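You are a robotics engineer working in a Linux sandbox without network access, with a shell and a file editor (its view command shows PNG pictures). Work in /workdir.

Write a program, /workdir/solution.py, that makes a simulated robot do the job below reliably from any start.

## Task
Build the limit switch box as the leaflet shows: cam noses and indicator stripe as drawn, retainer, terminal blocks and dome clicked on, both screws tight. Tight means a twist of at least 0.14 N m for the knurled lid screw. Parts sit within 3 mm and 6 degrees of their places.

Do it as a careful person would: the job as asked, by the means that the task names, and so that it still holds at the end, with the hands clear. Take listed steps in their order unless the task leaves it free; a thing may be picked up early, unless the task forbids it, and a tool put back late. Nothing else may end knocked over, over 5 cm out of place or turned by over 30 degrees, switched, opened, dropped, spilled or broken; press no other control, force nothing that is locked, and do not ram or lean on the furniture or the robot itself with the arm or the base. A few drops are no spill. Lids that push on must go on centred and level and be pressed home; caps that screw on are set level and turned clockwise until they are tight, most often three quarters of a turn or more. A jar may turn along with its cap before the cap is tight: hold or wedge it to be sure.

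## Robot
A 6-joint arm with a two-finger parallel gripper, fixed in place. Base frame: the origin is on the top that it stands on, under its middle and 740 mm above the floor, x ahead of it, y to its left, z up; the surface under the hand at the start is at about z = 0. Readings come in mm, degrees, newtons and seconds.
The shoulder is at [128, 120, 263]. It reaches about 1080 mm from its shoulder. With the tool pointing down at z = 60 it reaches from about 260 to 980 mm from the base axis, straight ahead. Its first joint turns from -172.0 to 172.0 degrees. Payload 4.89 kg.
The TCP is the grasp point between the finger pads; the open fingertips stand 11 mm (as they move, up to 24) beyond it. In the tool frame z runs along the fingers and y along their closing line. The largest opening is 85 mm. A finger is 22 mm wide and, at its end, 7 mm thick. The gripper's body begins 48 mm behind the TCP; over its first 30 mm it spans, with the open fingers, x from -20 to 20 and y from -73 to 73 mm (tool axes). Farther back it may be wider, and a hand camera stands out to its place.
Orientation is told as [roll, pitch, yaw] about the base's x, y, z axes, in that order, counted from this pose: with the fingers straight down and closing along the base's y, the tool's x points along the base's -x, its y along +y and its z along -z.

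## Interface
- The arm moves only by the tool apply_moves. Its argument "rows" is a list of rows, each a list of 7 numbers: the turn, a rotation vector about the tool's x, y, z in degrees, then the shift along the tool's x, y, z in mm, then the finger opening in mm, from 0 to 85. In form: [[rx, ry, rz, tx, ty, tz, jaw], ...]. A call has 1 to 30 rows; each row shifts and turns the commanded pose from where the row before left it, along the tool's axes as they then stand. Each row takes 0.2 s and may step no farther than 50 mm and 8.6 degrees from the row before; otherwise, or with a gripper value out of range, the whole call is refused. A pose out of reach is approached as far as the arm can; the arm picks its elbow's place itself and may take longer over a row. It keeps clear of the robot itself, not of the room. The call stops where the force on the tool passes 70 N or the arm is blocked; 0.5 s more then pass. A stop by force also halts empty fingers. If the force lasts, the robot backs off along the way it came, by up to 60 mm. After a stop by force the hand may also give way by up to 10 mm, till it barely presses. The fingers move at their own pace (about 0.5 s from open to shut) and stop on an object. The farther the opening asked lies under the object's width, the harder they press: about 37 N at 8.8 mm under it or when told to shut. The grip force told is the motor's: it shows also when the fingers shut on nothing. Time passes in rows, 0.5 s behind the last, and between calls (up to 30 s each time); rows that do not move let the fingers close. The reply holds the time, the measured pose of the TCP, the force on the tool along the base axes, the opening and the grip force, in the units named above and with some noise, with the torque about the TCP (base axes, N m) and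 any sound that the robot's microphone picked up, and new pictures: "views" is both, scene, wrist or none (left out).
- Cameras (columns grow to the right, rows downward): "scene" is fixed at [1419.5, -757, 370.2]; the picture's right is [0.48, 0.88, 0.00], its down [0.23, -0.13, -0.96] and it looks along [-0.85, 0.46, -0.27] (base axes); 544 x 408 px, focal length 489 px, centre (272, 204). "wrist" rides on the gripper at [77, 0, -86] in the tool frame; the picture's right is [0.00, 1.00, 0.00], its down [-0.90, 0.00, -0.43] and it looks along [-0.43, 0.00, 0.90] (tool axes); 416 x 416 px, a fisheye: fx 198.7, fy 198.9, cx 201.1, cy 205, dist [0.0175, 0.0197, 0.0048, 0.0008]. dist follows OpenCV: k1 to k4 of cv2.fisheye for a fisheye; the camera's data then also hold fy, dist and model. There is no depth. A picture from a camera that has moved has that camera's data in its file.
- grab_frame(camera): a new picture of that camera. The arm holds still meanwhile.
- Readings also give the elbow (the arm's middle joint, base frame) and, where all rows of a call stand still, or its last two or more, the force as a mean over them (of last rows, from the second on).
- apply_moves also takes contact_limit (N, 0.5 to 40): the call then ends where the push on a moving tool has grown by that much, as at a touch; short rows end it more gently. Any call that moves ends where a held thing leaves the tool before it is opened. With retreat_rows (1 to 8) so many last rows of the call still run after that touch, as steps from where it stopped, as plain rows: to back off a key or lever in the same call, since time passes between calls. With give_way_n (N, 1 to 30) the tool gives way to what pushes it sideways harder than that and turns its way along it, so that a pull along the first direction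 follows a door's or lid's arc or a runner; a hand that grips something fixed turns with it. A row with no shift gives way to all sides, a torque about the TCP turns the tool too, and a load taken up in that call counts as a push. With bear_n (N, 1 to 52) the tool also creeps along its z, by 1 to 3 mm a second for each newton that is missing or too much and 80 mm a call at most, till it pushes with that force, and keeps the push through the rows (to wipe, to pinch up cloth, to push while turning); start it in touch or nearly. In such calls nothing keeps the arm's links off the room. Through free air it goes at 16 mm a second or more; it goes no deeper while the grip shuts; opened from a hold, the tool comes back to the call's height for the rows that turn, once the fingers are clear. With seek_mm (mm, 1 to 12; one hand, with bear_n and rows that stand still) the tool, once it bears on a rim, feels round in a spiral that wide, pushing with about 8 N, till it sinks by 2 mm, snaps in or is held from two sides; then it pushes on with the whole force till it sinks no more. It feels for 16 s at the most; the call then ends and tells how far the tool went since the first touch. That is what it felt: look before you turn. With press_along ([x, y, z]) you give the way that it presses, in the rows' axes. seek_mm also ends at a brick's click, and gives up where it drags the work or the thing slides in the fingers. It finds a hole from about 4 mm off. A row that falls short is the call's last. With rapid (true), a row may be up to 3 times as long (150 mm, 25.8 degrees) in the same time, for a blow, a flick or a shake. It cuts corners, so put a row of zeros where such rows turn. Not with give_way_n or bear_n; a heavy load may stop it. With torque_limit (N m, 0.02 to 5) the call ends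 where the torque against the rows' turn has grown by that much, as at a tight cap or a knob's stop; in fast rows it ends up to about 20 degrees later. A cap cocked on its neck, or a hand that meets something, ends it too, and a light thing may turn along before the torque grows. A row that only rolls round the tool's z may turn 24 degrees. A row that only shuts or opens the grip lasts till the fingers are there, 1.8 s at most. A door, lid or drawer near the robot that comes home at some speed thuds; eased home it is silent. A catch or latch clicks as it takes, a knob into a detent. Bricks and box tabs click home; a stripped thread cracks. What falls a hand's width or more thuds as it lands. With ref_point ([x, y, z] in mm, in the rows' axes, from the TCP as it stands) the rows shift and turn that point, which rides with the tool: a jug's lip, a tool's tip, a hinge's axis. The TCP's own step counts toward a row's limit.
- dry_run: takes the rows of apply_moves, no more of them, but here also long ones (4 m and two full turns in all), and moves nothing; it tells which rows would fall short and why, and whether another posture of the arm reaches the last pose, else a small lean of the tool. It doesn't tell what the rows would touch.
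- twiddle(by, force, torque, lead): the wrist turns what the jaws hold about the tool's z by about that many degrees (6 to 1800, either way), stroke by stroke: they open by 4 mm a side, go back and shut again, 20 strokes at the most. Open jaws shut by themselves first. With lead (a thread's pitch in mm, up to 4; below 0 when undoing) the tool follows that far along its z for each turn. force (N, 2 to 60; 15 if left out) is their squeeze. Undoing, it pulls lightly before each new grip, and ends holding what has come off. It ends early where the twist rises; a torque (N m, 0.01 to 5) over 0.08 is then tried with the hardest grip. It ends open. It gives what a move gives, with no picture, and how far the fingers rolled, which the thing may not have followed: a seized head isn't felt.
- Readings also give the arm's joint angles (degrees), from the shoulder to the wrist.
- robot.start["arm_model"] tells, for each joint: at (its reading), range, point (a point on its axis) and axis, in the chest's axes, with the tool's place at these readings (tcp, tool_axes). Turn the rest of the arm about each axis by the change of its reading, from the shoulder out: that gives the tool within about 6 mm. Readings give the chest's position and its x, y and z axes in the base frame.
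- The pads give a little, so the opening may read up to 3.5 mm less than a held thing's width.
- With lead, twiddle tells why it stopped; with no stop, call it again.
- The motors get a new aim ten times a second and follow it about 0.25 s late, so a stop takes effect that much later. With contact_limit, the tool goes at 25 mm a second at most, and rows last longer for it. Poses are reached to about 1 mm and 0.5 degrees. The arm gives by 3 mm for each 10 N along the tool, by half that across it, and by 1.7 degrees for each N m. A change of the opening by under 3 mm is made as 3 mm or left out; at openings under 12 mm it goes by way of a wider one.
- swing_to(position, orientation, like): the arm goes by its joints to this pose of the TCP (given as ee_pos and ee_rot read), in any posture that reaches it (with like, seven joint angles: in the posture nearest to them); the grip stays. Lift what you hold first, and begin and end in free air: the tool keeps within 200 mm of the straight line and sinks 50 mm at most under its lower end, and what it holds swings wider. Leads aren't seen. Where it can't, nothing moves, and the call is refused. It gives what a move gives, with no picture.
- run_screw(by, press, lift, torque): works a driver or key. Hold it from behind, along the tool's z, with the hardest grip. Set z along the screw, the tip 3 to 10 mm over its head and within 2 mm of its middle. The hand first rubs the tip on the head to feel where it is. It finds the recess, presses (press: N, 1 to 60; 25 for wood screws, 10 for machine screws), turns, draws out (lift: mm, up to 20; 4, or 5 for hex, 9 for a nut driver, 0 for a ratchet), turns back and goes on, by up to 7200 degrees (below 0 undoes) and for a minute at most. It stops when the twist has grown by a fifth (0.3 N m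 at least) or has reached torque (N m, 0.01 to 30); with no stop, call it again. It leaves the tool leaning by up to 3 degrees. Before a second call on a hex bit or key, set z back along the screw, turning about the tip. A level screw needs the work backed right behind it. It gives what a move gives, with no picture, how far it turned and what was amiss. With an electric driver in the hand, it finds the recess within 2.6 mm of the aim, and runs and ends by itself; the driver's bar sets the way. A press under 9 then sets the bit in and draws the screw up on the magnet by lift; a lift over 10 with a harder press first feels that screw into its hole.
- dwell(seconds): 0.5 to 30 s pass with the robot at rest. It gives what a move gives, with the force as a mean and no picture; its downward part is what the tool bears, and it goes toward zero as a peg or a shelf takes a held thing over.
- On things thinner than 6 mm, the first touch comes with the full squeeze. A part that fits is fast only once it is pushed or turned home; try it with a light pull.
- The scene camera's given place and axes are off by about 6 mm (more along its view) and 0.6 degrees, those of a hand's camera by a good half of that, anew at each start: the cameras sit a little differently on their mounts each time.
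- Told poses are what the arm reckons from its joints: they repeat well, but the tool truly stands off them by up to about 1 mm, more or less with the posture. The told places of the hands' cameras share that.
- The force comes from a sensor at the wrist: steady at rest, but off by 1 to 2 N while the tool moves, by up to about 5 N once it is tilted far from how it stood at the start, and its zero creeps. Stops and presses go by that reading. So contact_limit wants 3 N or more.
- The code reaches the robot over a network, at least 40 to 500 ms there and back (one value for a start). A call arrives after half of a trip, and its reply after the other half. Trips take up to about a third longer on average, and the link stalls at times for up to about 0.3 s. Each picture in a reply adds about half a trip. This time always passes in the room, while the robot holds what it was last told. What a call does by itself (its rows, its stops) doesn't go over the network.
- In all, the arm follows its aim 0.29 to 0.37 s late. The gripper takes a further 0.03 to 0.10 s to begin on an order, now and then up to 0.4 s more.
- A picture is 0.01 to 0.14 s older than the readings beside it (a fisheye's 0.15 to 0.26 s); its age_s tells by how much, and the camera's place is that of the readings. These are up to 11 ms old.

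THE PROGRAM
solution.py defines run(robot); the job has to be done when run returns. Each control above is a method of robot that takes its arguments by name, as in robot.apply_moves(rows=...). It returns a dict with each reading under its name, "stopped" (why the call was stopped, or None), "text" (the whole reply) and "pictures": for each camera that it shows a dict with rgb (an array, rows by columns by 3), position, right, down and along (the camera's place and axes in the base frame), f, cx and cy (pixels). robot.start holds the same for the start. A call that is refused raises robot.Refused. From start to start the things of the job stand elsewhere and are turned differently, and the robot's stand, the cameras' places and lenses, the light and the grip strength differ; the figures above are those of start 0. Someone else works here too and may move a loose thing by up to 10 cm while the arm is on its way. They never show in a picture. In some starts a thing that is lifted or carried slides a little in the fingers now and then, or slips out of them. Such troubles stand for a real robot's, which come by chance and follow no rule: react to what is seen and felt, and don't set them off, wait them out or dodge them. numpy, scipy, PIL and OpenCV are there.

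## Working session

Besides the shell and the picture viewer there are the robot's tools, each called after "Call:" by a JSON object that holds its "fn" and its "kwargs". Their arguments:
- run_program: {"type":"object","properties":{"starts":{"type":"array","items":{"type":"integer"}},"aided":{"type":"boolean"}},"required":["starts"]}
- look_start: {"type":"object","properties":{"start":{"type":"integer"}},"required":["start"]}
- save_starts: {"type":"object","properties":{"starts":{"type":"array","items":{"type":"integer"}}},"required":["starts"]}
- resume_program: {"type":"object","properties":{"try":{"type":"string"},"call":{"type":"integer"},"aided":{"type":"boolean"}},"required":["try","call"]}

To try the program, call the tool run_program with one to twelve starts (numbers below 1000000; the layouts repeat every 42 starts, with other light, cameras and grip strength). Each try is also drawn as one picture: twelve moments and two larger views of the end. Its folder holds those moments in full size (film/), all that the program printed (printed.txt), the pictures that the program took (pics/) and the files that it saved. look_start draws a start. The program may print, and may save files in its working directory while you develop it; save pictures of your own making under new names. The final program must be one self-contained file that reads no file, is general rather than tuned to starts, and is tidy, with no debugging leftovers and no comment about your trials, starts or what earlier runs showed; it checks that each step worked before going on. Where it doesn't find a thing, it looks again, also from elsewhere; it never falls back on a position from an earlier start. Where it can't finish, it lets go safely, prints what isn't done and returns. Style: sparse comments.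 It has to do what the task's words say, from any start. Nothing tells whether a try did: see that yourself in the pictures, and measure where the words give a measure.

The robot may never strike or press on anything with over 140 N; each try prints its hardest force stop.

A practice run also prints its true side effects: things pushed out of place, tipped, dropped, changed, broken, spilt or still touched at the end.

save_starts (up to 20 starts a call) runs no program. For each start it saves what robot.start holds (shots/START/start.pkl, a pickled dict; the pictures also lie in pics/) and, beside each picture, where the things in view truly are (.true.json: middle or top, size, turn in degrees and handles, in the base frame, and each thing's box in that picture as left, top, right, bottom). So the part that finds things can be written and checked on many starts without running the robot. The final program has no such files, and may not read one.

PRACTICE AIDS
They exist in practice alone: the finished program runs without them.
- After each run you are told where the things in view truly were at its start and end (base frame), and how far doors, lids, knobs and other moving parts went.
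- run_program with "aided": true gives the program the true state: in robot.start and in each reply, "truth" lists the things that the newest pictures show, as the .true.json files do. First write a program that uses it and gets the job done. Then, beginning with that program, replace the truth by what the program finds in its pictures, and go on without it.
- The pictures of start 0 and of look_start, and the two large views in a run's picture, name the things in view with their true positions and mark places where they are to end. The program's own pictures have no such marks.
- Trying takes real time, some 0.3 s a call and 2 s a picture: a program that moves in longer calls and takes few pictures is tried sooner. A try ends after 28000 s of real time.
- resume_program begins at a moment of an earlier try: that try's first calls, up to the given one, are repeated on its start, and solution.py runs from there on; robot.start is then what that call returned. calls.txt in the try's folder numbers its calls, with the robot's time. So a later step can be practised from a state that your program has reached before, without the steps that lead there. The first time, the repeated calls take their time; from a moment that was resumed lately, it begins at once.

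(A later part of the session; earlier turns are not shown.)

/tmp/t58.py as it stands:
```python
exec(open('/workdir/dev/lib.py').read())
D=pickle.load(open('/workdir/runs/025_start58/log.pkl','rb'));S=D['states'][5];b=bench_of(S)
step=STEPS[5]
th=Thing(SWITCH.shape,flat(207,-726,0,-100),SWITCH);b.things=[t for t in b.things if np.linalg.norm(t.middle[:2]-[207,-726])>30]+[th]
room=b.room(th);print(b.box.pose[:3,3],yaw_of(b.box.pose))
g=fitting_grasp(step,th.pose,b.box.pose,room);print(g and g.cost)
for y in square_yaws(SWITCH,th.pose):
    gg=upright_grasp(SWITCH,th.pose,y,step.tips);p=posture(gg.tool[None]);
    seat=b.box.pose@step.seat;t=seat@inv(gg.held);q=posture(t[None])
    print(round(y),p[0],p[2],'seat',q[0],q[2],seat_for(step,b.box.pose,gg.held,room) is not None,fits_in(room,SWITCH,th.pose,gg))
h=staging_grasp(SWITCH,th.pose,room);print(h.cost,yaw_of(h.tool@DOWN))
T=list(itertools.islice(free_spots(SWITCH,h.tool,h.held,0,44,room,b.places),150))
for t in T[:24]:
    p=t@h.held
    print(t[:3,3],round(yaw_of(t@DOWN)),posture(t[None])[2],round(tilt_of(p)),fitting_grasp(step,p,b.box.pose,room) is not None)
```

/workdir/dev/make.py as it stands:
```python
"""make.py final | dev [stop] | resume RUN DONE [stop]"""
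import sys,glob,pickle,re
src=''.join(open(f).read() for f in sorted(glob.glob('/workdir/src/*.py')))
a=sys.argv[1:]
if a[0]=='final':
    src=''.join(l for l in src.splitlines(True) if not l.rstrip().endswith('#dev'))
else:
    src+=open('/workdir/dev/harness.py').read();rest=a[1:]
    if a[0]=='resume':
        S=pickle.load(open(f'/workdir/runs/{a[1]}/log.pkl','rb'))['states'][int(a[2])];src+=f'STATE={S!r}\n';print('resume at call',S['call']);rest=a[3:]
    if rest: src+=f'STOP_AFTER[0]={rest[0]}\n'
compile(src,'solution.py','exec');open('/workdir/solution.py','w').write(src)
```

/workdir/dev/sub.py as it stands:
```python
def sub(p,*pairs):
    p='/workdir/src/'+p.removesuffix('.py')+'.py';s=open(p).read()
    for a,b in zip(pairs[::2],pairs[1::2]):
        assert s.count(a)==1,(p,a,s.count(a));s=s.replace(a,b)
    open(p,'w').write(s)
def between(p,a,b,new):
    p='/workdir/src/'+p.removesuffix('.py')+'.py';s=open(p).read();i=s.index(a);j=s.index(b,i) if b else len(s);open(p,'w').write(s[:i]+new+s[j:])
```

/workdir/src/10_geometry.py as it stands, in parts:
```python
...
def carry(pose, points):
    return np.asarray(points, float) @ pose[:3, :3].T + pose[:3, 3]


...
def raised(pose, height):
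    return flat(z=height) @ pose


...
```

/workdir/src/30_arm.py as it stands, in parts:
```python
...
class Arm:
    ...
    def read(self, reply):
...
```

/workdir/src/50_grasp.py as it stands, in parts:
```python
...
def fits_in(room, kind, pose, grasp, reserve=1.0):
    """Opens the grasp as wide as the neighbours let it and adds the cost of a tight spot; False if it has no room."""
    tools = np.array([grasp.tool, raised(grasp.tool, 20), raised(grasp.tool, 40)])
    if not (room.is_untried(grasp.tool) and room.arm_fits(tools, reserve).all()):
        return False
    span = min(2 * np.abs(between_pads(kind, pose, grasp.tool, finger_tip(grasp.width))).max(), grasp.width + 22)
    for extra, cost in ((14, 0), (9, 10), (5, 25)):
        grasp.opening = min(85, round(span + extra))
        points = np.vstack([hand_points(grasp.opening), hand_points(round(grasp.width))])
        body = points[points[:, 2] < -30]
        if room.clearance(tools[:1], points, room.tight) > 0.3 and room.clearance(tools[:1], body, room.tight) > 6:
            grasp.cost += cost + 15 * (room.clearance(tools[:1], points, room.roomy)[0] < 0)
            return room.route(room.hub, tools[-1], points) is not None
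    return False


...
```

View /workdir/v/a.jpg

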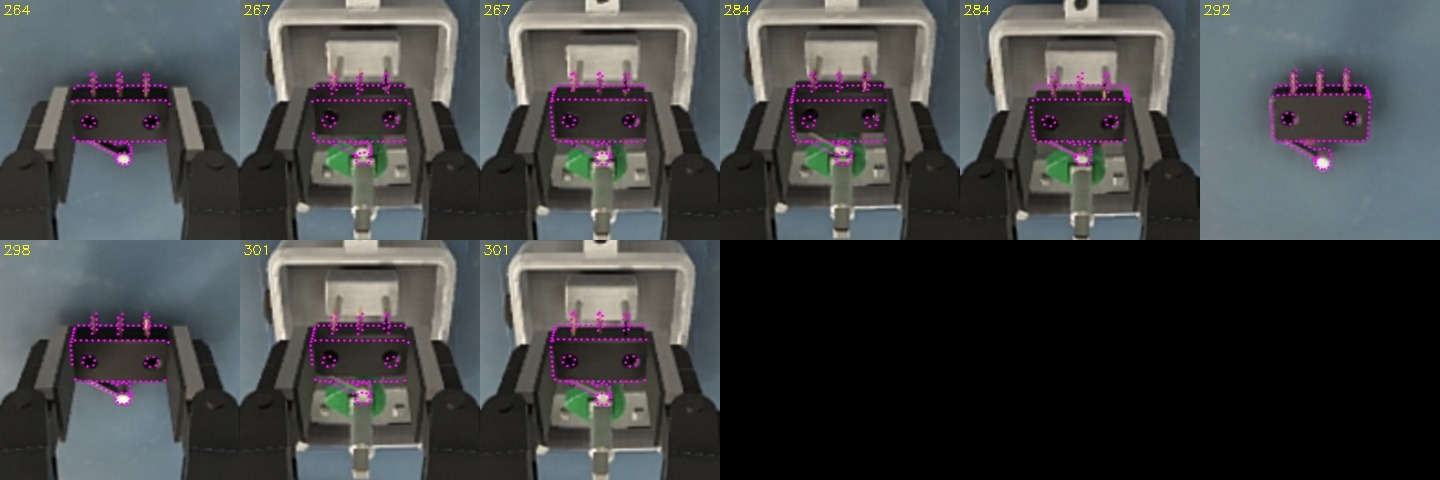

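```bash
cd /workdir && python3 dev/slides.py $(ls runs | grep -E '^(023|025)_') 2>&1 | cut -c1-210
```

```text
start52 569 knurled lid screw [ 1.1  1.3 -0.8] tilt 1 hold 1 0.47 [-0.1 0.3 -0. ] [-0. 0. 0.2] | hold 29 0.51 [-0.9 0.1 0.3] [-0. -0.9 0.1]
start52 645 grey terminal block [ 30.4 165.3 121.2] tilt 0 hold 1 0.39 [-0.1 -0. -0. ] [-0. -0. 0.1] | hold 29 0.44 [-0.5 0. -0. ] [-0. -1.5 -0.3]
start57 518 knurled lid screw [-0.1  0.3  0.5] tilt 8 hold 1 0.29 [-0.1 -5.6 0. ] [-0. -0. -7.3] | hold 29 0.48 [-16.1 -1.8 9.3] [ -0.5 -15.4 -3.8] | MISHAP the lid screw has slid in the fingers
start57 606 microswitch [140.3  66.5 102.1] tilt 0 hold 1 0.41 [-0.1 0. -0. ] [ 0. -0. -0.] | hold 29 0.43 [-0.5 0.1 -0. ] [-0. -0.9 -0.3]
start64 604 knurled lid screw [-183.3 -282.5  121.8] tilt 0 hold 1 0.36 [-0.1 -0.1 -0. ] [ 0. -0. 0.] | hold 29 0.41 [-0.7 -0. -0. ] [ 0. -1.2 0.1]
start72 681 grey terminal block [ 50.4 128.9 121.5] tilt 0 hold 1 0.4 [-0.1 0. -0. ] [ 0. -0. -0.] | hold 29 0.43 [-0.5 0. -0. ] [ 0. -0.9 0. ]
start76 709 knurled lid screw [135.9  81.9 121.1] tilt 0 hold 1 0.45 [-0.1 -0. -0. ] [ 0. -0. 0.] | hold 29 0.47 [-0.5 -0. -0. ] [ 0. -1.1 -0.1]
start83 243 microswitch [-0.4  1.   3.4] tilt 1 hold 1 0.17 [ 0.1 -0.1 0. ] [-0. -0. 0.3] | hold 29 0.37 [ 3.2 -0.4 0. ] [0. 0.4 0.4] | MISHAP the microswitch has slid in the fingers
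start83 260 microswitch [ 0.1 -0.   4.3] tilt 1 hold 1 0.16 [-0. -0.2 0. ] [-0. -0. 0.6] | hold 29 0.35 [ 3.2 -0.3 0. ] [ 0. -0.2 -0.5] | MISHAP the microswitch has slid in the fingers
023_start83 698 clear dome unseen
start88 177 red cam [-0.  -0.1  2.5] tilt 1 hold 1 0.5 [ 0.1 -0. 0. ] [0. 0. 0.3] | hold 29 0.52 [ 0.2 -0.1 0. ] [0. 0.7 0.5]
start88 223 cam shaft [ 1.5 -0.7 66.7] tilt 4 hold 1 0.52 [-0.1 -0.1 -0. ] [-0. -0. 0.] | hold 29 0.54 [-0.2 -0. -0. ] [-0. -0.8 0. ]
start88 397 blue terminal block [ 1.  -0.1  2.3] tilt 0 hold 1 0.2 [-0. 0.2 -0. ] [ 0. -0. 0.1] | hold 29 0.29 [-5.2 0. 0. ] [ 0. 1. -0.1]
start88 608 knurled lid screw [ 0.3 -1.2  0.6] tilt 1 hold 1 0.53 [0.1 0.5 0. ] [-0. -0. 0.9] | hold 29 0.66 [ 4.9 0.2 -2.2] [-0. 3.7 0.7] | MISHAP the lid screw has slid in the fingers
start91 279 switch insulator [-0.4  1.6  0.2] tilt 0 hold 1 0.67 [ 0. -0. 0.] [ 0. -0. -0.2] | hold 29 0.67 [ 0. -0. 0.] [-0. -0.1 -0.1]
start91 377 blue terminal block [-0.2  1.7 -0.3] tilt 0 hold 1 0.33 [ 0.1 -0. 0. ] [ 0. -0. -0.6] | hold 29 0.33 [-5.8 0.3 0. ] [0. 0.3 0.8]
start91 473 grey terminal block [-0.4 -1.3  0.3] tilt 0 hold 1 0.44 [-0.1 0.2 -0. ] [-0. 0. 0.2] | hold 29 0.3 [-10.1 0.2 0. ] [ 0. 0.7 -0.1]
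start91 576 knurled lid screw [ 0.7 -1.6 -0.5] tilt 1 hold 1 0.7 [-0.1 1.5 -0. ] [-0. -0. 2.4] | hold 29 0.72 [-0.7 0.1 0.3] [-0. -0.8 0.1]
start91 640 knurled lid screw [  80.3 -160.2  121.5] tilt 0 hold 1 0.37 [-0. -0.2 -0. ] [-0. -0. -0.] | hold 29 0.39 [-0.5 -0.1 -0. ] [-0. -1. -0.1]
start97 120 red cam [ 0.6 -0.2  2.4] tilt 0 hold 1 0.42 [ 0. -0.1 0. ] [0. 0. 0.5] | hold 29 0.46 [ 0.1 -0.2 0. ] [0. 0.6 1.7]
start104 215 green cam [1.8 0.6 0.7] tilt 0 hold 1 0.39 [ 0. -0.2 0. ] [-0. 0. 0.1] | hold 29 0.4 [ 0. -0.1 0.1] [-0. 0.7 0.2]
start104 239 microswitch [1.4 0.  0.9] tilt 0 hold 1 0.5 [-0.1 -0. -0. ] [-0. -0. -0.4] | hold 29 0.51 [-0.2 -0. 0. ] [-0. -0. -0.2]
start104 305 microswitch [-0.6  1.4 -0.2] tilt 0 hold 1 0.46 [-0. 0.1 0. ] [ 0. 0. -0.3] | hold 29 0.47 [-0.1 0. 0. ] [ 0. 0.3 -0.1]
start104 442 yellow terminal block [-1.6  1.1 -0.1] tilt 0 hold 1 0.47 [0.1 0.2 0. ] [-0. 0. 0.4] | hold 29 0.51 [0.4 0. 0. ] [-0. 0.6 0.2]
start104 615 knurled lid screw [-0.2 -0.2  1.6] tilt 1 hold 1 0.59 [-0.1 -0. -0. ] [ 0. 0. -0.] | hold 29 0.64 [-2.1 0.1 1.4] [ 0. -1.9 0.2]
start139 547 knurled lid screw [-1.8 -0.2  0.7] tilt 3 hold 1 0.36 [-0. -0.4 -0. ] [ 0. -0. -0.6] | hold 29 0.46 [-3.7 0.1 2.5] [-0. -4. -0.4] | MISHAP the lid screw has slid in the fingers
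start139 627 knurled lid screw [ 114.1 -174.9  122.4] tilt 0 hold 1 0.39 [-0.1 -0.5 -0. ] [ 0. -0. 0.] | hold 29 0.47 [-0.8 -0. -0. ] [ 0. -1.7 0. ]
start45 187 microswitch [-0.2 -0.4  6.3] tilt 1 hold 1 0.16 [-0.1 -0.1 -0. ] [-0. 0. 0.4] | hold 29 0.33 [ 6.3 -0.2 -0. ] [-0. 0.4 -0.3] | MISHAP the microswitch has slid in the fingers
start45 647 knurled lid screw [-132.7  -15.4  121. ] tilt 0 hold 1 0.36 [-0. -0.3 -0. ] [ 0. -0. 0.] | hold 29 0.37 [-0.1 -0.1 -0. ] [ 0. -0.4 0.2]
start48 687 microswitch [ -71.7 -101.5  104.1] tilt 0 hold 1 0.38 [-0.1 0.1 -0. ] [ 0. -0. 0.] | hold 29 0.42 [-0.7 0.1 -0. ] [-0. -1. 0.1]
start50 203 microswitch [-0.3  0.5  1.4] tilt 0 hold 1 0.31 [0.2 0.1 0. ] [-0. -0. 0.4] | hold 29 0.39 [ 1.5 -0.2 0.1] [ 0. 1.3 -0. ]
start50 716 knurled lid screw [-111.4  -81.6  119.3] tilt 0 hold 1 0.46 [-0. -0. -0.] [-0. -0. 0.1] | hold 29 0.48 [-0.4 -0. 0. ] [-0. -1.1 0.2]
start51 57 shaft bush [ 1.4  0.3 -2.8] tilt 0 hold 1 0.4 [-0.1 -0.1 -0. ] [-0. -0. -0.] | hold 29 0.46 [-0.8 0.1 -0. ] [0. 0.9 0.1]
start51 264 microswitch [-0.1  0.6  4.6] tilt 0 hold 1 0.09 [-0. 0.1 -0. ] [-0. 0. 0.5] | hold 29 0.36 [2.2 0.1 0. ] [ 0. 0.2 -1.6] | MISHAP the microswitch has slid in the fingers
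start51 645 indicator drum [ 0.6 -0.3 -3.7] tilt 0 hold 1 0.35 [-0. 0.6 -0. ] [ 0. 0. -1.2] | hold 29 0.67 [-2.4 -0.5 -0. ] [-0. 0.6 -1. ] | MISHAP the indicator drum has slid in the fingers
start51 704 knurled lid screw [-147.  -101.9  121.8] tilt 0 hold 1 0.38 [-0.1 -0.2 -0. ] [-0. -0. 0.] | hold 29 0.38 [-0.3 -0.1 -0. ] [-0. -0.5 0.1]
start53 300 microswitch [1.5 0.6 0.5] tilt 0 hold 1 0.37 [-0.1 -0.1 0. ] [-0. 0. -0.4] | hold 29 0.37 [-0.1 -0. 0.1] [-0. 0.6 -0.2]
start53 404 blue terminal block [-0.4 -1.7 -0.4] tilt 0 hold 1 0.38 [ 0. -0. -0.] [-0. 0. -0.1] | hold 29 0.41 [ 0.7 -0. -0. ] [-0. 1. 0.1]
start53 441 yellow terminal block [1.7 0.2 0.2] tilt 0 hold 1 0.56 [0. 0.2 0. ] [-0. 0. 0.4] | hold 29 0.61 [0.4 0.3 0. ] [0. 1. 0.2]
start53 538 knurled lid screw [-0.7  1.   0.8] tilt 3 hold 1 0.49 [-0.1 1.1 -0. ] [0. 0. 1.] | hold 29 0.62 [ 11.4 -0.1 -11.5] [ 0.1 13.5 -0.4] | MISHAP the lid screw has slid in the fingers
start53 641 indicator drum [-1.2 -1.9  0.4] tilt 0 hold 1 0.64 [0. 0.1 0. ] [ 0. 0. -0.] | hold 29 0.68 [ 0.2 -0. 0. ] [ 0. 1.3 -0.2]
start53 664 knurled lid screw [-161.3 -118.4  121.8] tilt 0 hold 1 0.36 [-0.1 -0.2 -0. ] [ 0. -0. -0.] | hold 29 0.4 [-0.7 -0. -0. ] [-0. -1.1 -0.1]
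start54 279 microswitch [ 0.4  1.7 -0.1] tilt 0 hold 1 0.49 [-0.1 0. -0. ] [ 0. 0. -0.3] | hold 29 0.5 [-0.1 0.1 0. ] [ 0. 0.3 -0.2]
start54 329 microswitch [ 0.2 -1.9 -0.6] tilt 0 hold 1 0.45 [-0.1 -0.1 -0. ] [-0. -0. -0.1] | hold 29 0.49 [-0.4 -0.2 0. ] [-0. -0.4 -0.3]
start54 352 switch retainer [ 0.7 -0.4  4.5] tilt 0 hold 1 0.04 [-0. -0. -0.] [-0. -0. 0.] | hold 29 0.34 [2.4 0. 0. ] [ 0. -0.1 -0.5] | MISHAP the retainer has slid in the fingers
start54 573 knurled lid screw [-3.6 -1.6  0.4] tilt 3 hold 1 0.6 [-0.2 0.2 -0. ] [-0. 0. 0.7] | hold 29 0.65 [-5.8 0.1 3.2] [ 0. -5.3 0.4]
start54 693 knurled lid screw [-180.1 -113.6  121.2] tilt 0 hold 1 0.42 [-0.1 -0.1 -0. ] [ 0. -0. -0.] | hold 29 0.45 [-0.6 -0. 0. ] [-0. -1.1 -0.2]
start58 267 microswitch [-0.8 -0.3  3.9] tilt 0 hold 1 0.16 [0.1 0. 0. ] [0. 0. 0.] | hold 29 0.34 [1.6 0.2 0. ] [ 0. -0.5 0.4] | MISHAP the microswitch has slid in the fingers
start58 284 microswitch [-0.6 -0.4  5.2] tilt 1 hold 1 0.14 [0. 0.1 0. ] [-0. 0. -0.5] | hold 29 0.32 [4. 0.1 0. ] [ 0. -0.2 0.5] | MISHAP the microswitch has slid in the fingers
start58 301 microswitch [0.  0.4 3.5] tilt 0 hold 1 0.2 [0.2 0. 0. ] [ 0. -0. 0.] | hold 29 0.43 [1.7 0.1 0.1] [ 0. -1.5 -0.1] | MISHAP the microswitch has slid in the fingers
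start59 97 shaft bush [ 0.2 -0.3  3.6] tilt 1 hold 1 0.11 [0. 0.2 0. ] [ 0. -0. 0.1] | hold 29 0.49 [2.2 0.1 0. ] [ 0. -0.4 0. ] | MISHAP the bush has slid in the fingers
start59 277 microswitch [-0.5 -0.3  4. ] tilt 1 hold 1 0.19 [-0. -0.3 -0. ] [-0. -0. -0.] | hold 29 0.39 [ 4.2 -0.2 -0. ] [-0. 0.2 -1.6] | MISHAP the microswitch has slid in the fingers
start59 750 knurled lid screw [ 73.2  41.  120.9] tilt 0 hold 1 0.38 [-0.1 -0.1 -0. ] [-0. -0. -0.] | hold 29 0.39 [-0.3 -0. 0. ] [ 0. -0.8 -0.1]
start60 241 microswitch [ 0.5 -0.4  3.2] tilt 0 hold 1 0.24 [ 0.2 -0. 0. ] [-0. -0. -0.] | hold 29 0.43 [ 1.7 -0. 0.1] [ 0. 0.7 -0.1] | MISHAP the microswitch has slid in the fingers
start60 521 grey terminal block [-0.8  0.   2. ] tilt 0 hold 1 0.27 [0.1 0.1 0. ] [-0. -0. -0.1] | hold 29 0.37 [ 1.6 -0.1 0. ] [-0. -0.4 0.3] | MISHAP the grey terminal block has slid in the fingers
start60 569 grey terminal block [-28.8  43.6  77.7] tilt 0 hold 1 0.19 [ 0. -0. 0.] [ 0. -0. -0.8] | hold 29 0.32 [-8.6 0.1 -2.5] [ -0. -11.7 -0.4] | MISHAP the lid has slid in the fingers
```

```bash
cd /workdir && cat > /tmp/e.py <<'E'
exec(open('/workdir/dev/sub.py').read())
sub('50_grasp','''    tools = np.array([grasp.tool, raised(grasp.tool, 20), raised(grasp.tool, 40)])
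    if not''','''    under_table = max(0, -carry(pose, kind.shape.points)[:, 2].min())
    tools = np.array([raised(grasp.tool, height) for height in (under_table, 20, 40)])
    if not''')
E
python3 /tmp/e.py; sed -i 's/flat(207,-726,0,-100)/flat(207,-726,-1.5,-100)/' /tmp/t58.py; python3 /tmp/t58.py | head -5; cat src/45_bench.py
```

```text
[ 330.59 -499.56   -1.34] -89.85888169304371
0.5512079349804048
-100 [ True] [11.02] seat [ True] [15.79] True True
80 [False] [-168.98] seat [ True] [-164.21] False False
15.84848484848484 -100.0


# ---------------------------------------------------------------- the bench

class Stuck(Exception):
    """The job can't go on."""


class OutOfReach(Stuck):
    """The arm finds no free way to a part."""


@dataclasses.dataclass(eq=False)
class Thing:
    """Something on the table; its kind is None until it has been seen from close by."""
    shape: Shape
    pose: np.ndarray
    kind: Kind = None
    colour: np.ndarray = None
    fixed: bool = False
    score: float = 0.0
    views: tuple = ()

    @property
    def middle(self):
        return carry(self.pose, self.shape.middle)

    def beside(self, other):
        return np.linalg.norm((self.middle - other.middle)[:2])


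def places_within(pose, length, width, step=25):
    """Places on the table, within the arm's reach, that fill a rectangle about the pose."""
    x, y = np.meshgrid(np.arange(-length / 2, length / 2 + 1, step), np.arange(-width / 2, width / 2 + 1, step))
    places = carry(pose, np.c_[x.ravel(), y.ravel(), np.full(x.size, 6.0)])
    return places[(np.linalg.norm((places - SHOULDER)[:, :2], axis=1) < 1090) & (places[:, 0] > -50)]


class Bench:
    """What is known of the things on the table, and the ways to look at them."""

    def __init__(self, arm):
        self.arm = arm
        self.things, self.blanks, self.unsettled, self.failed = [], [], [], []
        self.leaflet = self.box = self.stand = self.tint = self.latest = self.places = None

    def solids(self, *without):
        return [(thing.shape, thing.pose) for thing in self.things if thing not in without]

    def large_solids(self, *without):
        large = [thing for thing in self.things if (thing.fixed or thing.kind in (LID, SHAFT)) and thing not in without]
        return [(LEAFLET, self.leaflet), *((thing.shape, thing.pose) for thing in large)]

    def screens(self, thing):
        """The known things that may hide this one."""
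        near = [other for other in self.things if other.kind and not other.fixed and other.beside(thing) < 70]
        return self.large_solids(thing, *near) + [(other.shape, other.pose) for other in near if other is not thing]

    def room(self, *without):
        plate = [(FIXTURE_PLATE, self.box.pose)] if self.box else []
        bearing = bearing_of(self.box.middle) if self.box else 0.0
        return Room(self.solids(*without) + plate, self.leaflet, bearing, self.failed)

    def look(self):
        self.latest = self.arm.look()
        return self.latest

    def view_from(self, tool, room):
        """A picture from this pose with open fingers, or None where no way leads there."""
        path = room.route(self.arm.aim, tool, hand_points(85)) if room.arm_fits(tool[None])[0] else None
        if path is None:
            return None
        self.arm.jaw = 85.0
        return self.look() if self.arm.reach(*path) else None

    def shows(self, tool, places, solids):
        eye = (tool @ CAMERA)[:3, 3]
        shown = self.latest.would_show(tool, places)
        for shape, pose in [(ROBOT_BODY, np.eye(4)), *solids]:
            shown &= ~shape.hides(carry(inv(pose), places), carry(inv(pose), eye))
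        return shown

    def look_around(self):
        """Finds the leaflet without swinging the base far, since the upper arm might strike it."""
        ahead = posture(self.arm.aim[None])[1][0]
        aside = ahead - 25 if ahead > -8 else ahead + 20
        views = []
        for first, reach, height, turns in ((ahead, 520, 490, (0, 120, -120)), (aside, 480, 560, (-60, 60, 160)),
                                            (ahead, 360, 600, (60, -60, -160))):
            position = around_base(first + np.degrees(np.arcsin(WRIST_SIDE / reach)), reach, height)
            self.arm.move(raised(self.arm.aim, max(0, 400 - self.arm.aim[2, 3])))
            for turn in turns:
                self.arm.reach(*sweep(self.arm.aim, pointing_down(position, first + turn))[3::3])
                views.append(self.look())
            self.tint = table_tint(views)
            self.leaflet, score = find_leaflet(views, self.tint)
            if score > 0.55:
                break
        if score < 0.3:
            raise Stuck("the leaflet was not found")
        return views

    def locate_leaflet(self):
        """Looks afresh at where the leaflet stands."""
        room, views = self.room(), []
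        for x, turn in ((-40, 0), (120, 90), (60, 180), (60, -90)):
            if len(views) < 2:
                tool = pointing_down(carry(self.leaflet, (x, 80, 350)), yaw_of(self.leaflet) + turn)
                views += filter(None, [self.view_from(tool, room)])
        if views:
            pose = refine(LEAFLET, self.leaflet, views, ON_TABLE, reaches=(6, 5, 3, 2, 2))
            fit = pose, match_score(LEAFLET, pose, views)
            note('leaflet', len(views), round(fit[1], 2), (inv(self.leaflet) @ pose)[:3, 3], round(yaw_of(inv(self.leaflet) @ pose), 1))  #dev
            if fit[1] < 0.5:
                fit = max(fit, find_leaflet(views, self.tint), key=lambda fit: fit[1])
            self.leaflet = fit[0]

    def survey(self, places, earlier=(), height=315):
        """Takes pictures until these places have been seen well from two sides."""
        room, solids = self.room(), self.large_solids()

        def worth(tool):
            return self.shows(tool, places, solids) * np.minimum(1.4 * sight((tool @ CAMERA)[:3, 3], places), 0.5)

        stands = places.mean(0) + shift_grid(420, 84)
        stands = [spot for spot in stands if np.linalg.norm(places - spot, axis=1).min() < 150]
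        tools = np.array([pointing_down((*spot[:2], height), bearing_of(spot) + turn)
                          for spot in stands for turn in (-110, -20, 70)])
        tools = tools[room.arm_fits(tools) & (room.clearance(tools, hand_points(85), room.roomy) > 15)]
        gains = np.array([worth(tool) for tool in tools]).reshape(len(tools), len(places))
        need = np.maximum(1 - sum(worth(view.tool) for view in earlier), np.zeros(len(places)))
        views = list(earlier)
        while len(tools) and len(views) < len(earlier) + 12:
            gain = np.minimum(gains, need).sum(1)
            if gain.max() < 3:
                break
            best = (gain / (1500 + np.linalg.norm(tools[:, :3, 3] - self.arm.aim[:3, 3], axis=1))).argmax()
            view = self.view_from(tools[best], room)
            if view:
                views.append(view)
                need = np.maximum(need - gains[best], 0)
            gains[np.linalg.norm(tools[:, :3, 3] - tools[best, :3, 3], axis=1) < 1] = 0
        return views

    def find_large(self, views, shapes):
        """The best place for each of these shapes among the large pale patches, where it fits well."""
        rated, room = [], self.room()
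        for patch in pale_patches(views, self.tint, self.large_solids()):
            near = [max(views, key=lambda view: sight(view.eye, patch[:3, 3])
                        * self.shows(view.tool, patch[None, :3, 3], self.large_solids())[0])]
            for turn in (-20, 70, -110, 160):
                if len(near) < 2:
                    tool = pointing_down(patch[:3, 3] + 190 * EZ, bearing_of(patch[:3, 3]) + turn)
                    near += filter(None, [self.view_from(tool, room)])
            guesses = [patch @ flat(yaw=yaw) for yaw in (0, -5, 5, 180, 175, 185)]
            fits = {shape: locate(shape, [guess @ frame(-shape.middle * [1, 1, 0]) for guess in guesses], near[-1:], 22,
                                  [(LEAFLET, self.leaflet)]) for shape in (HOUSING, LOADED_STAND, LID.shape)}
            note('large', patch[:2, 3], len(near), [round(float(fit[1]), 2) for fit in fits.values()])  #dev
            for shape in shapes:
                rival = max(score for other, (_, score) in fits.items() if other is not shape)
                rated.append((fits[shape][1] - 0.5 * rival, shape, fits[shape][0]))
        found = {}
        for shape in shapes:
            options = [(rating, pose) for rating, other, pose in rated if other is shape and rating > 0.17]
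            if shape is LOADED_STAND:
                options = [option for option in options if apart(option[1], found.get(HOUSING, option[1]))[0] < 330]
            if options:
                found[shape] = max(options, key=lambda option: option[0])[1]
        return found

    def find_fixtures(self, views):
        """Finds the housing and the stand with the shaft in it; returns all pictures taken so far."""
        for length, width, height in ((600, 350, 315), (1100, 700, 380), (1400, 1000, 330)):
            views = self.survey(places_within(self.leaflet @ flat(y=-width / 2), length, width), views, height)
            self.leaflet = refine(LEAFLET, self.leaflet, views, ON_TABLE, reaches=(5, 3, 2))
            found = self.find_large(views, (HOUSING, LOADED_STAND, LID.shape))
            if HOUSING in found and LOADED_STAND in found:
                self.box, self.stand = Thing(HOUSING, found[HOUSING]), Thing(STAND, found[LOADED_STAND])
                self.box.fixed = self.stand.fixed = True
                shaft = Thing(SHAFT.shape, self.stand.pose @ SHAFT_IN_STAND, SHAFT, score=0.5)
                self.things += [self.box, self.stand, shaft]
                if LID.shape in found and apart(found[LID.shape], self.box.pose)[0] > 60:
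                    self.things.append(Thing(LID.shape, found[LID.shape], LID, score=0.5))
                return views
        raise Stuck("the housing or the shaft's stand was not found")

    def calibrate(self):
        """Looks at the housing from all round, for its exact place and the camera's seat."""
        room, views = self.room(), []
        middle = self.box.pose[:3, 3]
        for yaw, lean in ((-135, 0), (-45, 0), (45, 0), (135, 0), (70, -22), (-20, 25), (-110, -22)):
            tools = np.array([pointing_down(middle + EZ * height, bearing_of(middle) - 15 + yaw, lean) @ frame((-35, 0, 0))
                              for height in (100, 120, 145, 175)])
            tools = tools[room.arm_fits(tools) & (room.clearance(tools, hand_points(85), room.roomy) > 12)]
            views += filter(None, [self.view_from(tool, room) for tool in tools[:1]])
        if len(views) < 4:
            raise Stuck("the housing can't be seen from enough sides")
        pose = calibrate(HOUSING, self.box.pose, views)
        if match_score(HOUSING, pose, views) < 0.45:
            raise Stuck("the housing doesn't look as it should")
        self.box.pose = flat(*pose[:3, 3], yaw_of(pose))

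    def update_large(self, views):
        """Corrects the places of the large things, now that the camera's seat is known."""
        self.leaflet = refine(LEAFLET, self.leaflet, views, ON_TABLE, reaches=(5, 3, 2))
        for thing in self.things:
            if thing is self.stand or thing.kind in (LID, SHAFT):
                near = sorted(views, key=lambda view: -sight(view.eye, thing.middle))[:4]
                before = thing.pose  #dev
                if thing.kind is SHAFT:
                    thing.pose = self.stand.pose @ SHAFT_IN_STAND
                else:
                    thing.pose = refine(thing.shape, thing.pose, near, ON_TABLE, self.large_solids(thing), (4, 3, 2, 2))
                note('update', thing.pose[:3, 3], (thing.pose - before)[:3, 3])  #dev

    def drift(self, screens):
        """How the box has seemingly moved in the latest picture, through the arm's errors in this posture."""
        target = next((thing for thing in self.things if thing.fixed and thing.kind is LID), self.box)
        screens = screens + self.large_solids(target)
        pose = refine(target.shape, target.pose, [self.latest], np.array([0.7, 0.7, 0.5, 0, 0, 0.2]), screens, (2, 1.5))
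        score = match_score(target.shape, pose, [self.latest], screens)
        note('drift', round(score, 2), pose[:3, 3] - target.pose[:3, 3], round(yaw_of(pose @ inv(target.pose)), 2))  #dev
        return pose @ inv(target.pose) if score > 0.45 and apart(pose, target.pose)[0] < 2 else np.eye(4)

    def mark_places(self):
        """Places amid the things, which are sure to be on the table."""
        outline = hull([thing.middle[:2] for thing in self.things]).astype(np.float32)
        places = places_within(self.box.pose, 1100, 700, 15) * [1, 1, 0]
        self.places = places[[cv2.pointPolygonTest(outline, place[:2].tolist(), False) > 0 for place in places]]

    def take_stock(self, views, around=None):
        """Brings the list of loose things up to date where the pictures show the table well, or just around a thing."""
        if not any(thing.kind is LID for thing in self.things):
            self.things += [Thing(shape, pose, LID, score=0.5) for shape, pose in self.find_large(views, [LID.shape]).items()]
        masked = self.large_solids(around) + ([(around.shape, around.pose)] if around else [])
        spots, seen = small_spots(views, self.tint, masked)
        new = []
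        for outline, colour in spots:
            middle = (outline.min(0) + outline.max(0)) / 2
            if (np.abs(carry(inv(self.box.pose), (*middle, 0))) < (600, 400, 50)).all() and middle[0] > -60:
                new.append(Thing(Shape().prism(outline - middle, 0, 24, 0), flat(*middle), colour=colour))
        old = [thing for thing in self.things if not thing.fixed and thing.kind not in (LID, SHAFT) and thing is not around]
        if around:
            new, old = ([thing for thing in group if thing.beside(around) < reach] for group, reach in ((new, 80), (old, 95)))
        for thing in old:
            same = [spot for spot in new if spot.beside(thing) < 12]
            cell = (thing.middle[:2] - GROUND[0, 0, :2]) / GROUND_CELL
            if same and (thing.kind or around):
                new.remove(same[0])
            elif same or sample(seen.astype(np.float32), cell[None])[0] > 0.3 and not around:
                self.things.remove(thing)
        self.things += new

    def look_closely(self, thing, count=2):
        """Pictures of a thing from close by and from different sides."""
        room, solids, target = self.room(), self.large_solids(thing), thing.middle
        corners = carry(thing.pose, thing.shape.points)
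        corners = np.vstack([target, corners[corners[:, :2].argmin(0)], corners[corners[:, :2].argmax(0)]])
        corners[:, 2] = target[2] + 3
        options = list(itertools.product(range(0, 360, 20), (-30, -15, 0, 15, 30, 45), (67, 100, 150, 220)))
        tools = np.array([pointing_down(target, yaw, lean) @ frame((-55, 0, -back)) for yaw, lean, back in options])
        costs = np.array([0.7 * abs(lean + 12) + 0.5 * back for _, lean, back in options])
        free = room.arm_fits(tools) & (room.clearance(tools, hand_points(85), room.roomy, room.UNSEEN_HEIGHT) > 8)
        tools, costs, views = tools[free], costs[free], []
        costs += 150 * np.array([1 - self.shows(tool, corners, solids).mean() for tool in tools])
        sights = unit((tools @ CAMERA)[:, :3, 3] - target)
        for _ in range(count + 6):
            if len(views) == count or not np.isfinite(costs).any():
                break
            best = (costs + 0.05 * np.abs(posture(tools)[2] - posture(self.arm.aim[None])[2])).argmin()
            view = self.view_from(tools[best], room)
            spread = np.degrees(np.arccos(np.minimum(sights @ sights[best], 1)))
            costs += np.where(spread < 5, np.inf, 2.5 * np.maximum(40 - spread, 0))
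            views += [view] if view else []
        return views

    def examine(self, thing, wanted):
        """Works out what a thing is and how it lies; returns the pictures, or nothing where no part fits them."""
        views = self.look_closely(thing)
        if not views:
            raise OutOfReach(f"the {wanted.name} can't be reached")
        screens, place = self.large_solids(thing), np.r_[thing.middle[:2], self.box.pose[2, 3]]
        if thing.kind:
            fits = {thing.kind: locate(thing.shape, [thing.pose], views, 10, screens, NEAR_TABLE)} if thing.score else {}
            kinds, radius = [] if fits and fits[thing.kind][1] > 0.42 else [thing.kind], 36 if thing.kind is SCREW else 22
        else:
            fits, radius = {}, np.ptp(thing.shape.points[:, :2], axis=0).max() * 0.4 + 4
            kinds = [kind for kind in SMALL_KINDS if kind is wanted or kind.mismatch(thing.colour) < 2.5]
        for kind in kinds:
            fit = best_lie(kind, place, radius, views, screens)
            fits[kind] = max(fit, fits.get(kind, fit), key=lambda fit: fit[1])
        ratings = {kind: score - 0.04 * max(0, kind.mismatch(colour_of(kind.shape, pose, views)) - 3)
                   for kind, (pose, score) in fits.items()}
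        kind = max(ratings, key=ratings.get)
        note('examine', thing.middle, {k.name[:8]: (round(fits[k][1], 2), round(r, 2)) for k, r in ratings.items()})  #dev
        if ratings[kind] < (0.28 if self.misses(thing) and kind is wanted else 0.33):
            return None
        thing.kind, thing.shape, thing.views, (thing.pose, thing.score) = kind, kind.shape, views, fits[kind]
        self.take_stock(views, around=thing)
        return views

    def search(self, place, size=300):
        self.take_stock(self.survey(places_within(frame(place * [1, 1, 0]), size, size), height=280))

    def misses(self, thing):
        """How often a close look at this place has shown no part."""
        return sum(np.linalg.norm((thing.middle - place)[:2]) < 20 for place in self.blanks)

    def find(self, kind):
        """A loose part of this kind, freshly seen from close by."""
        def doubt(thing):
            misses = self.misses(thing)
            if thing.kind:
                return 3 * misses
            length = max(cv2.minAreaRect(thing.shape.points[:, :2].astype(np.float32))[1])
            hidden = carry(inv(self.leaflet), thing.middle)[1] > 90
            oversize = abs(length - 6 - np.ptp(kind.shape.points, axis=0).max())
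            return 0.1 + kind.mismatch(thing.colour) + oversize / 15 + 3 * (misses + hidden)

        while self.unsettled:
            self.search(self.unsettled.pop())
        searches = [(1080, 680, 315), (1400, 1000, 360), (1100, 750, 240)]
        for _ in range(14):
            thing = min((t for t in self.things if not t.fixed and t.kind in (None, kind)), key=doubt, default=None)
            if searches and (thing is None or doubt(thing) > 13 - 3 * len(searches)):
                length, width, height = searches.pop(0)
                self.take_stock(self.survey(places_within(self.box.pose, length, width), height=height))
            elif thing is None:
                break
            elif not self.examine(thing, kind):
                self.blanks.append(thing.middle)
                self.things.remove(thing)
                self.search(thing.middle)
            elif thing.kind is kind:
                return thing
        raise OutOfReach(f"the {kind.name} was not found")
```

```bash
cd /workdir && python3 dev/make.py dev
```

```text
(no output)
```

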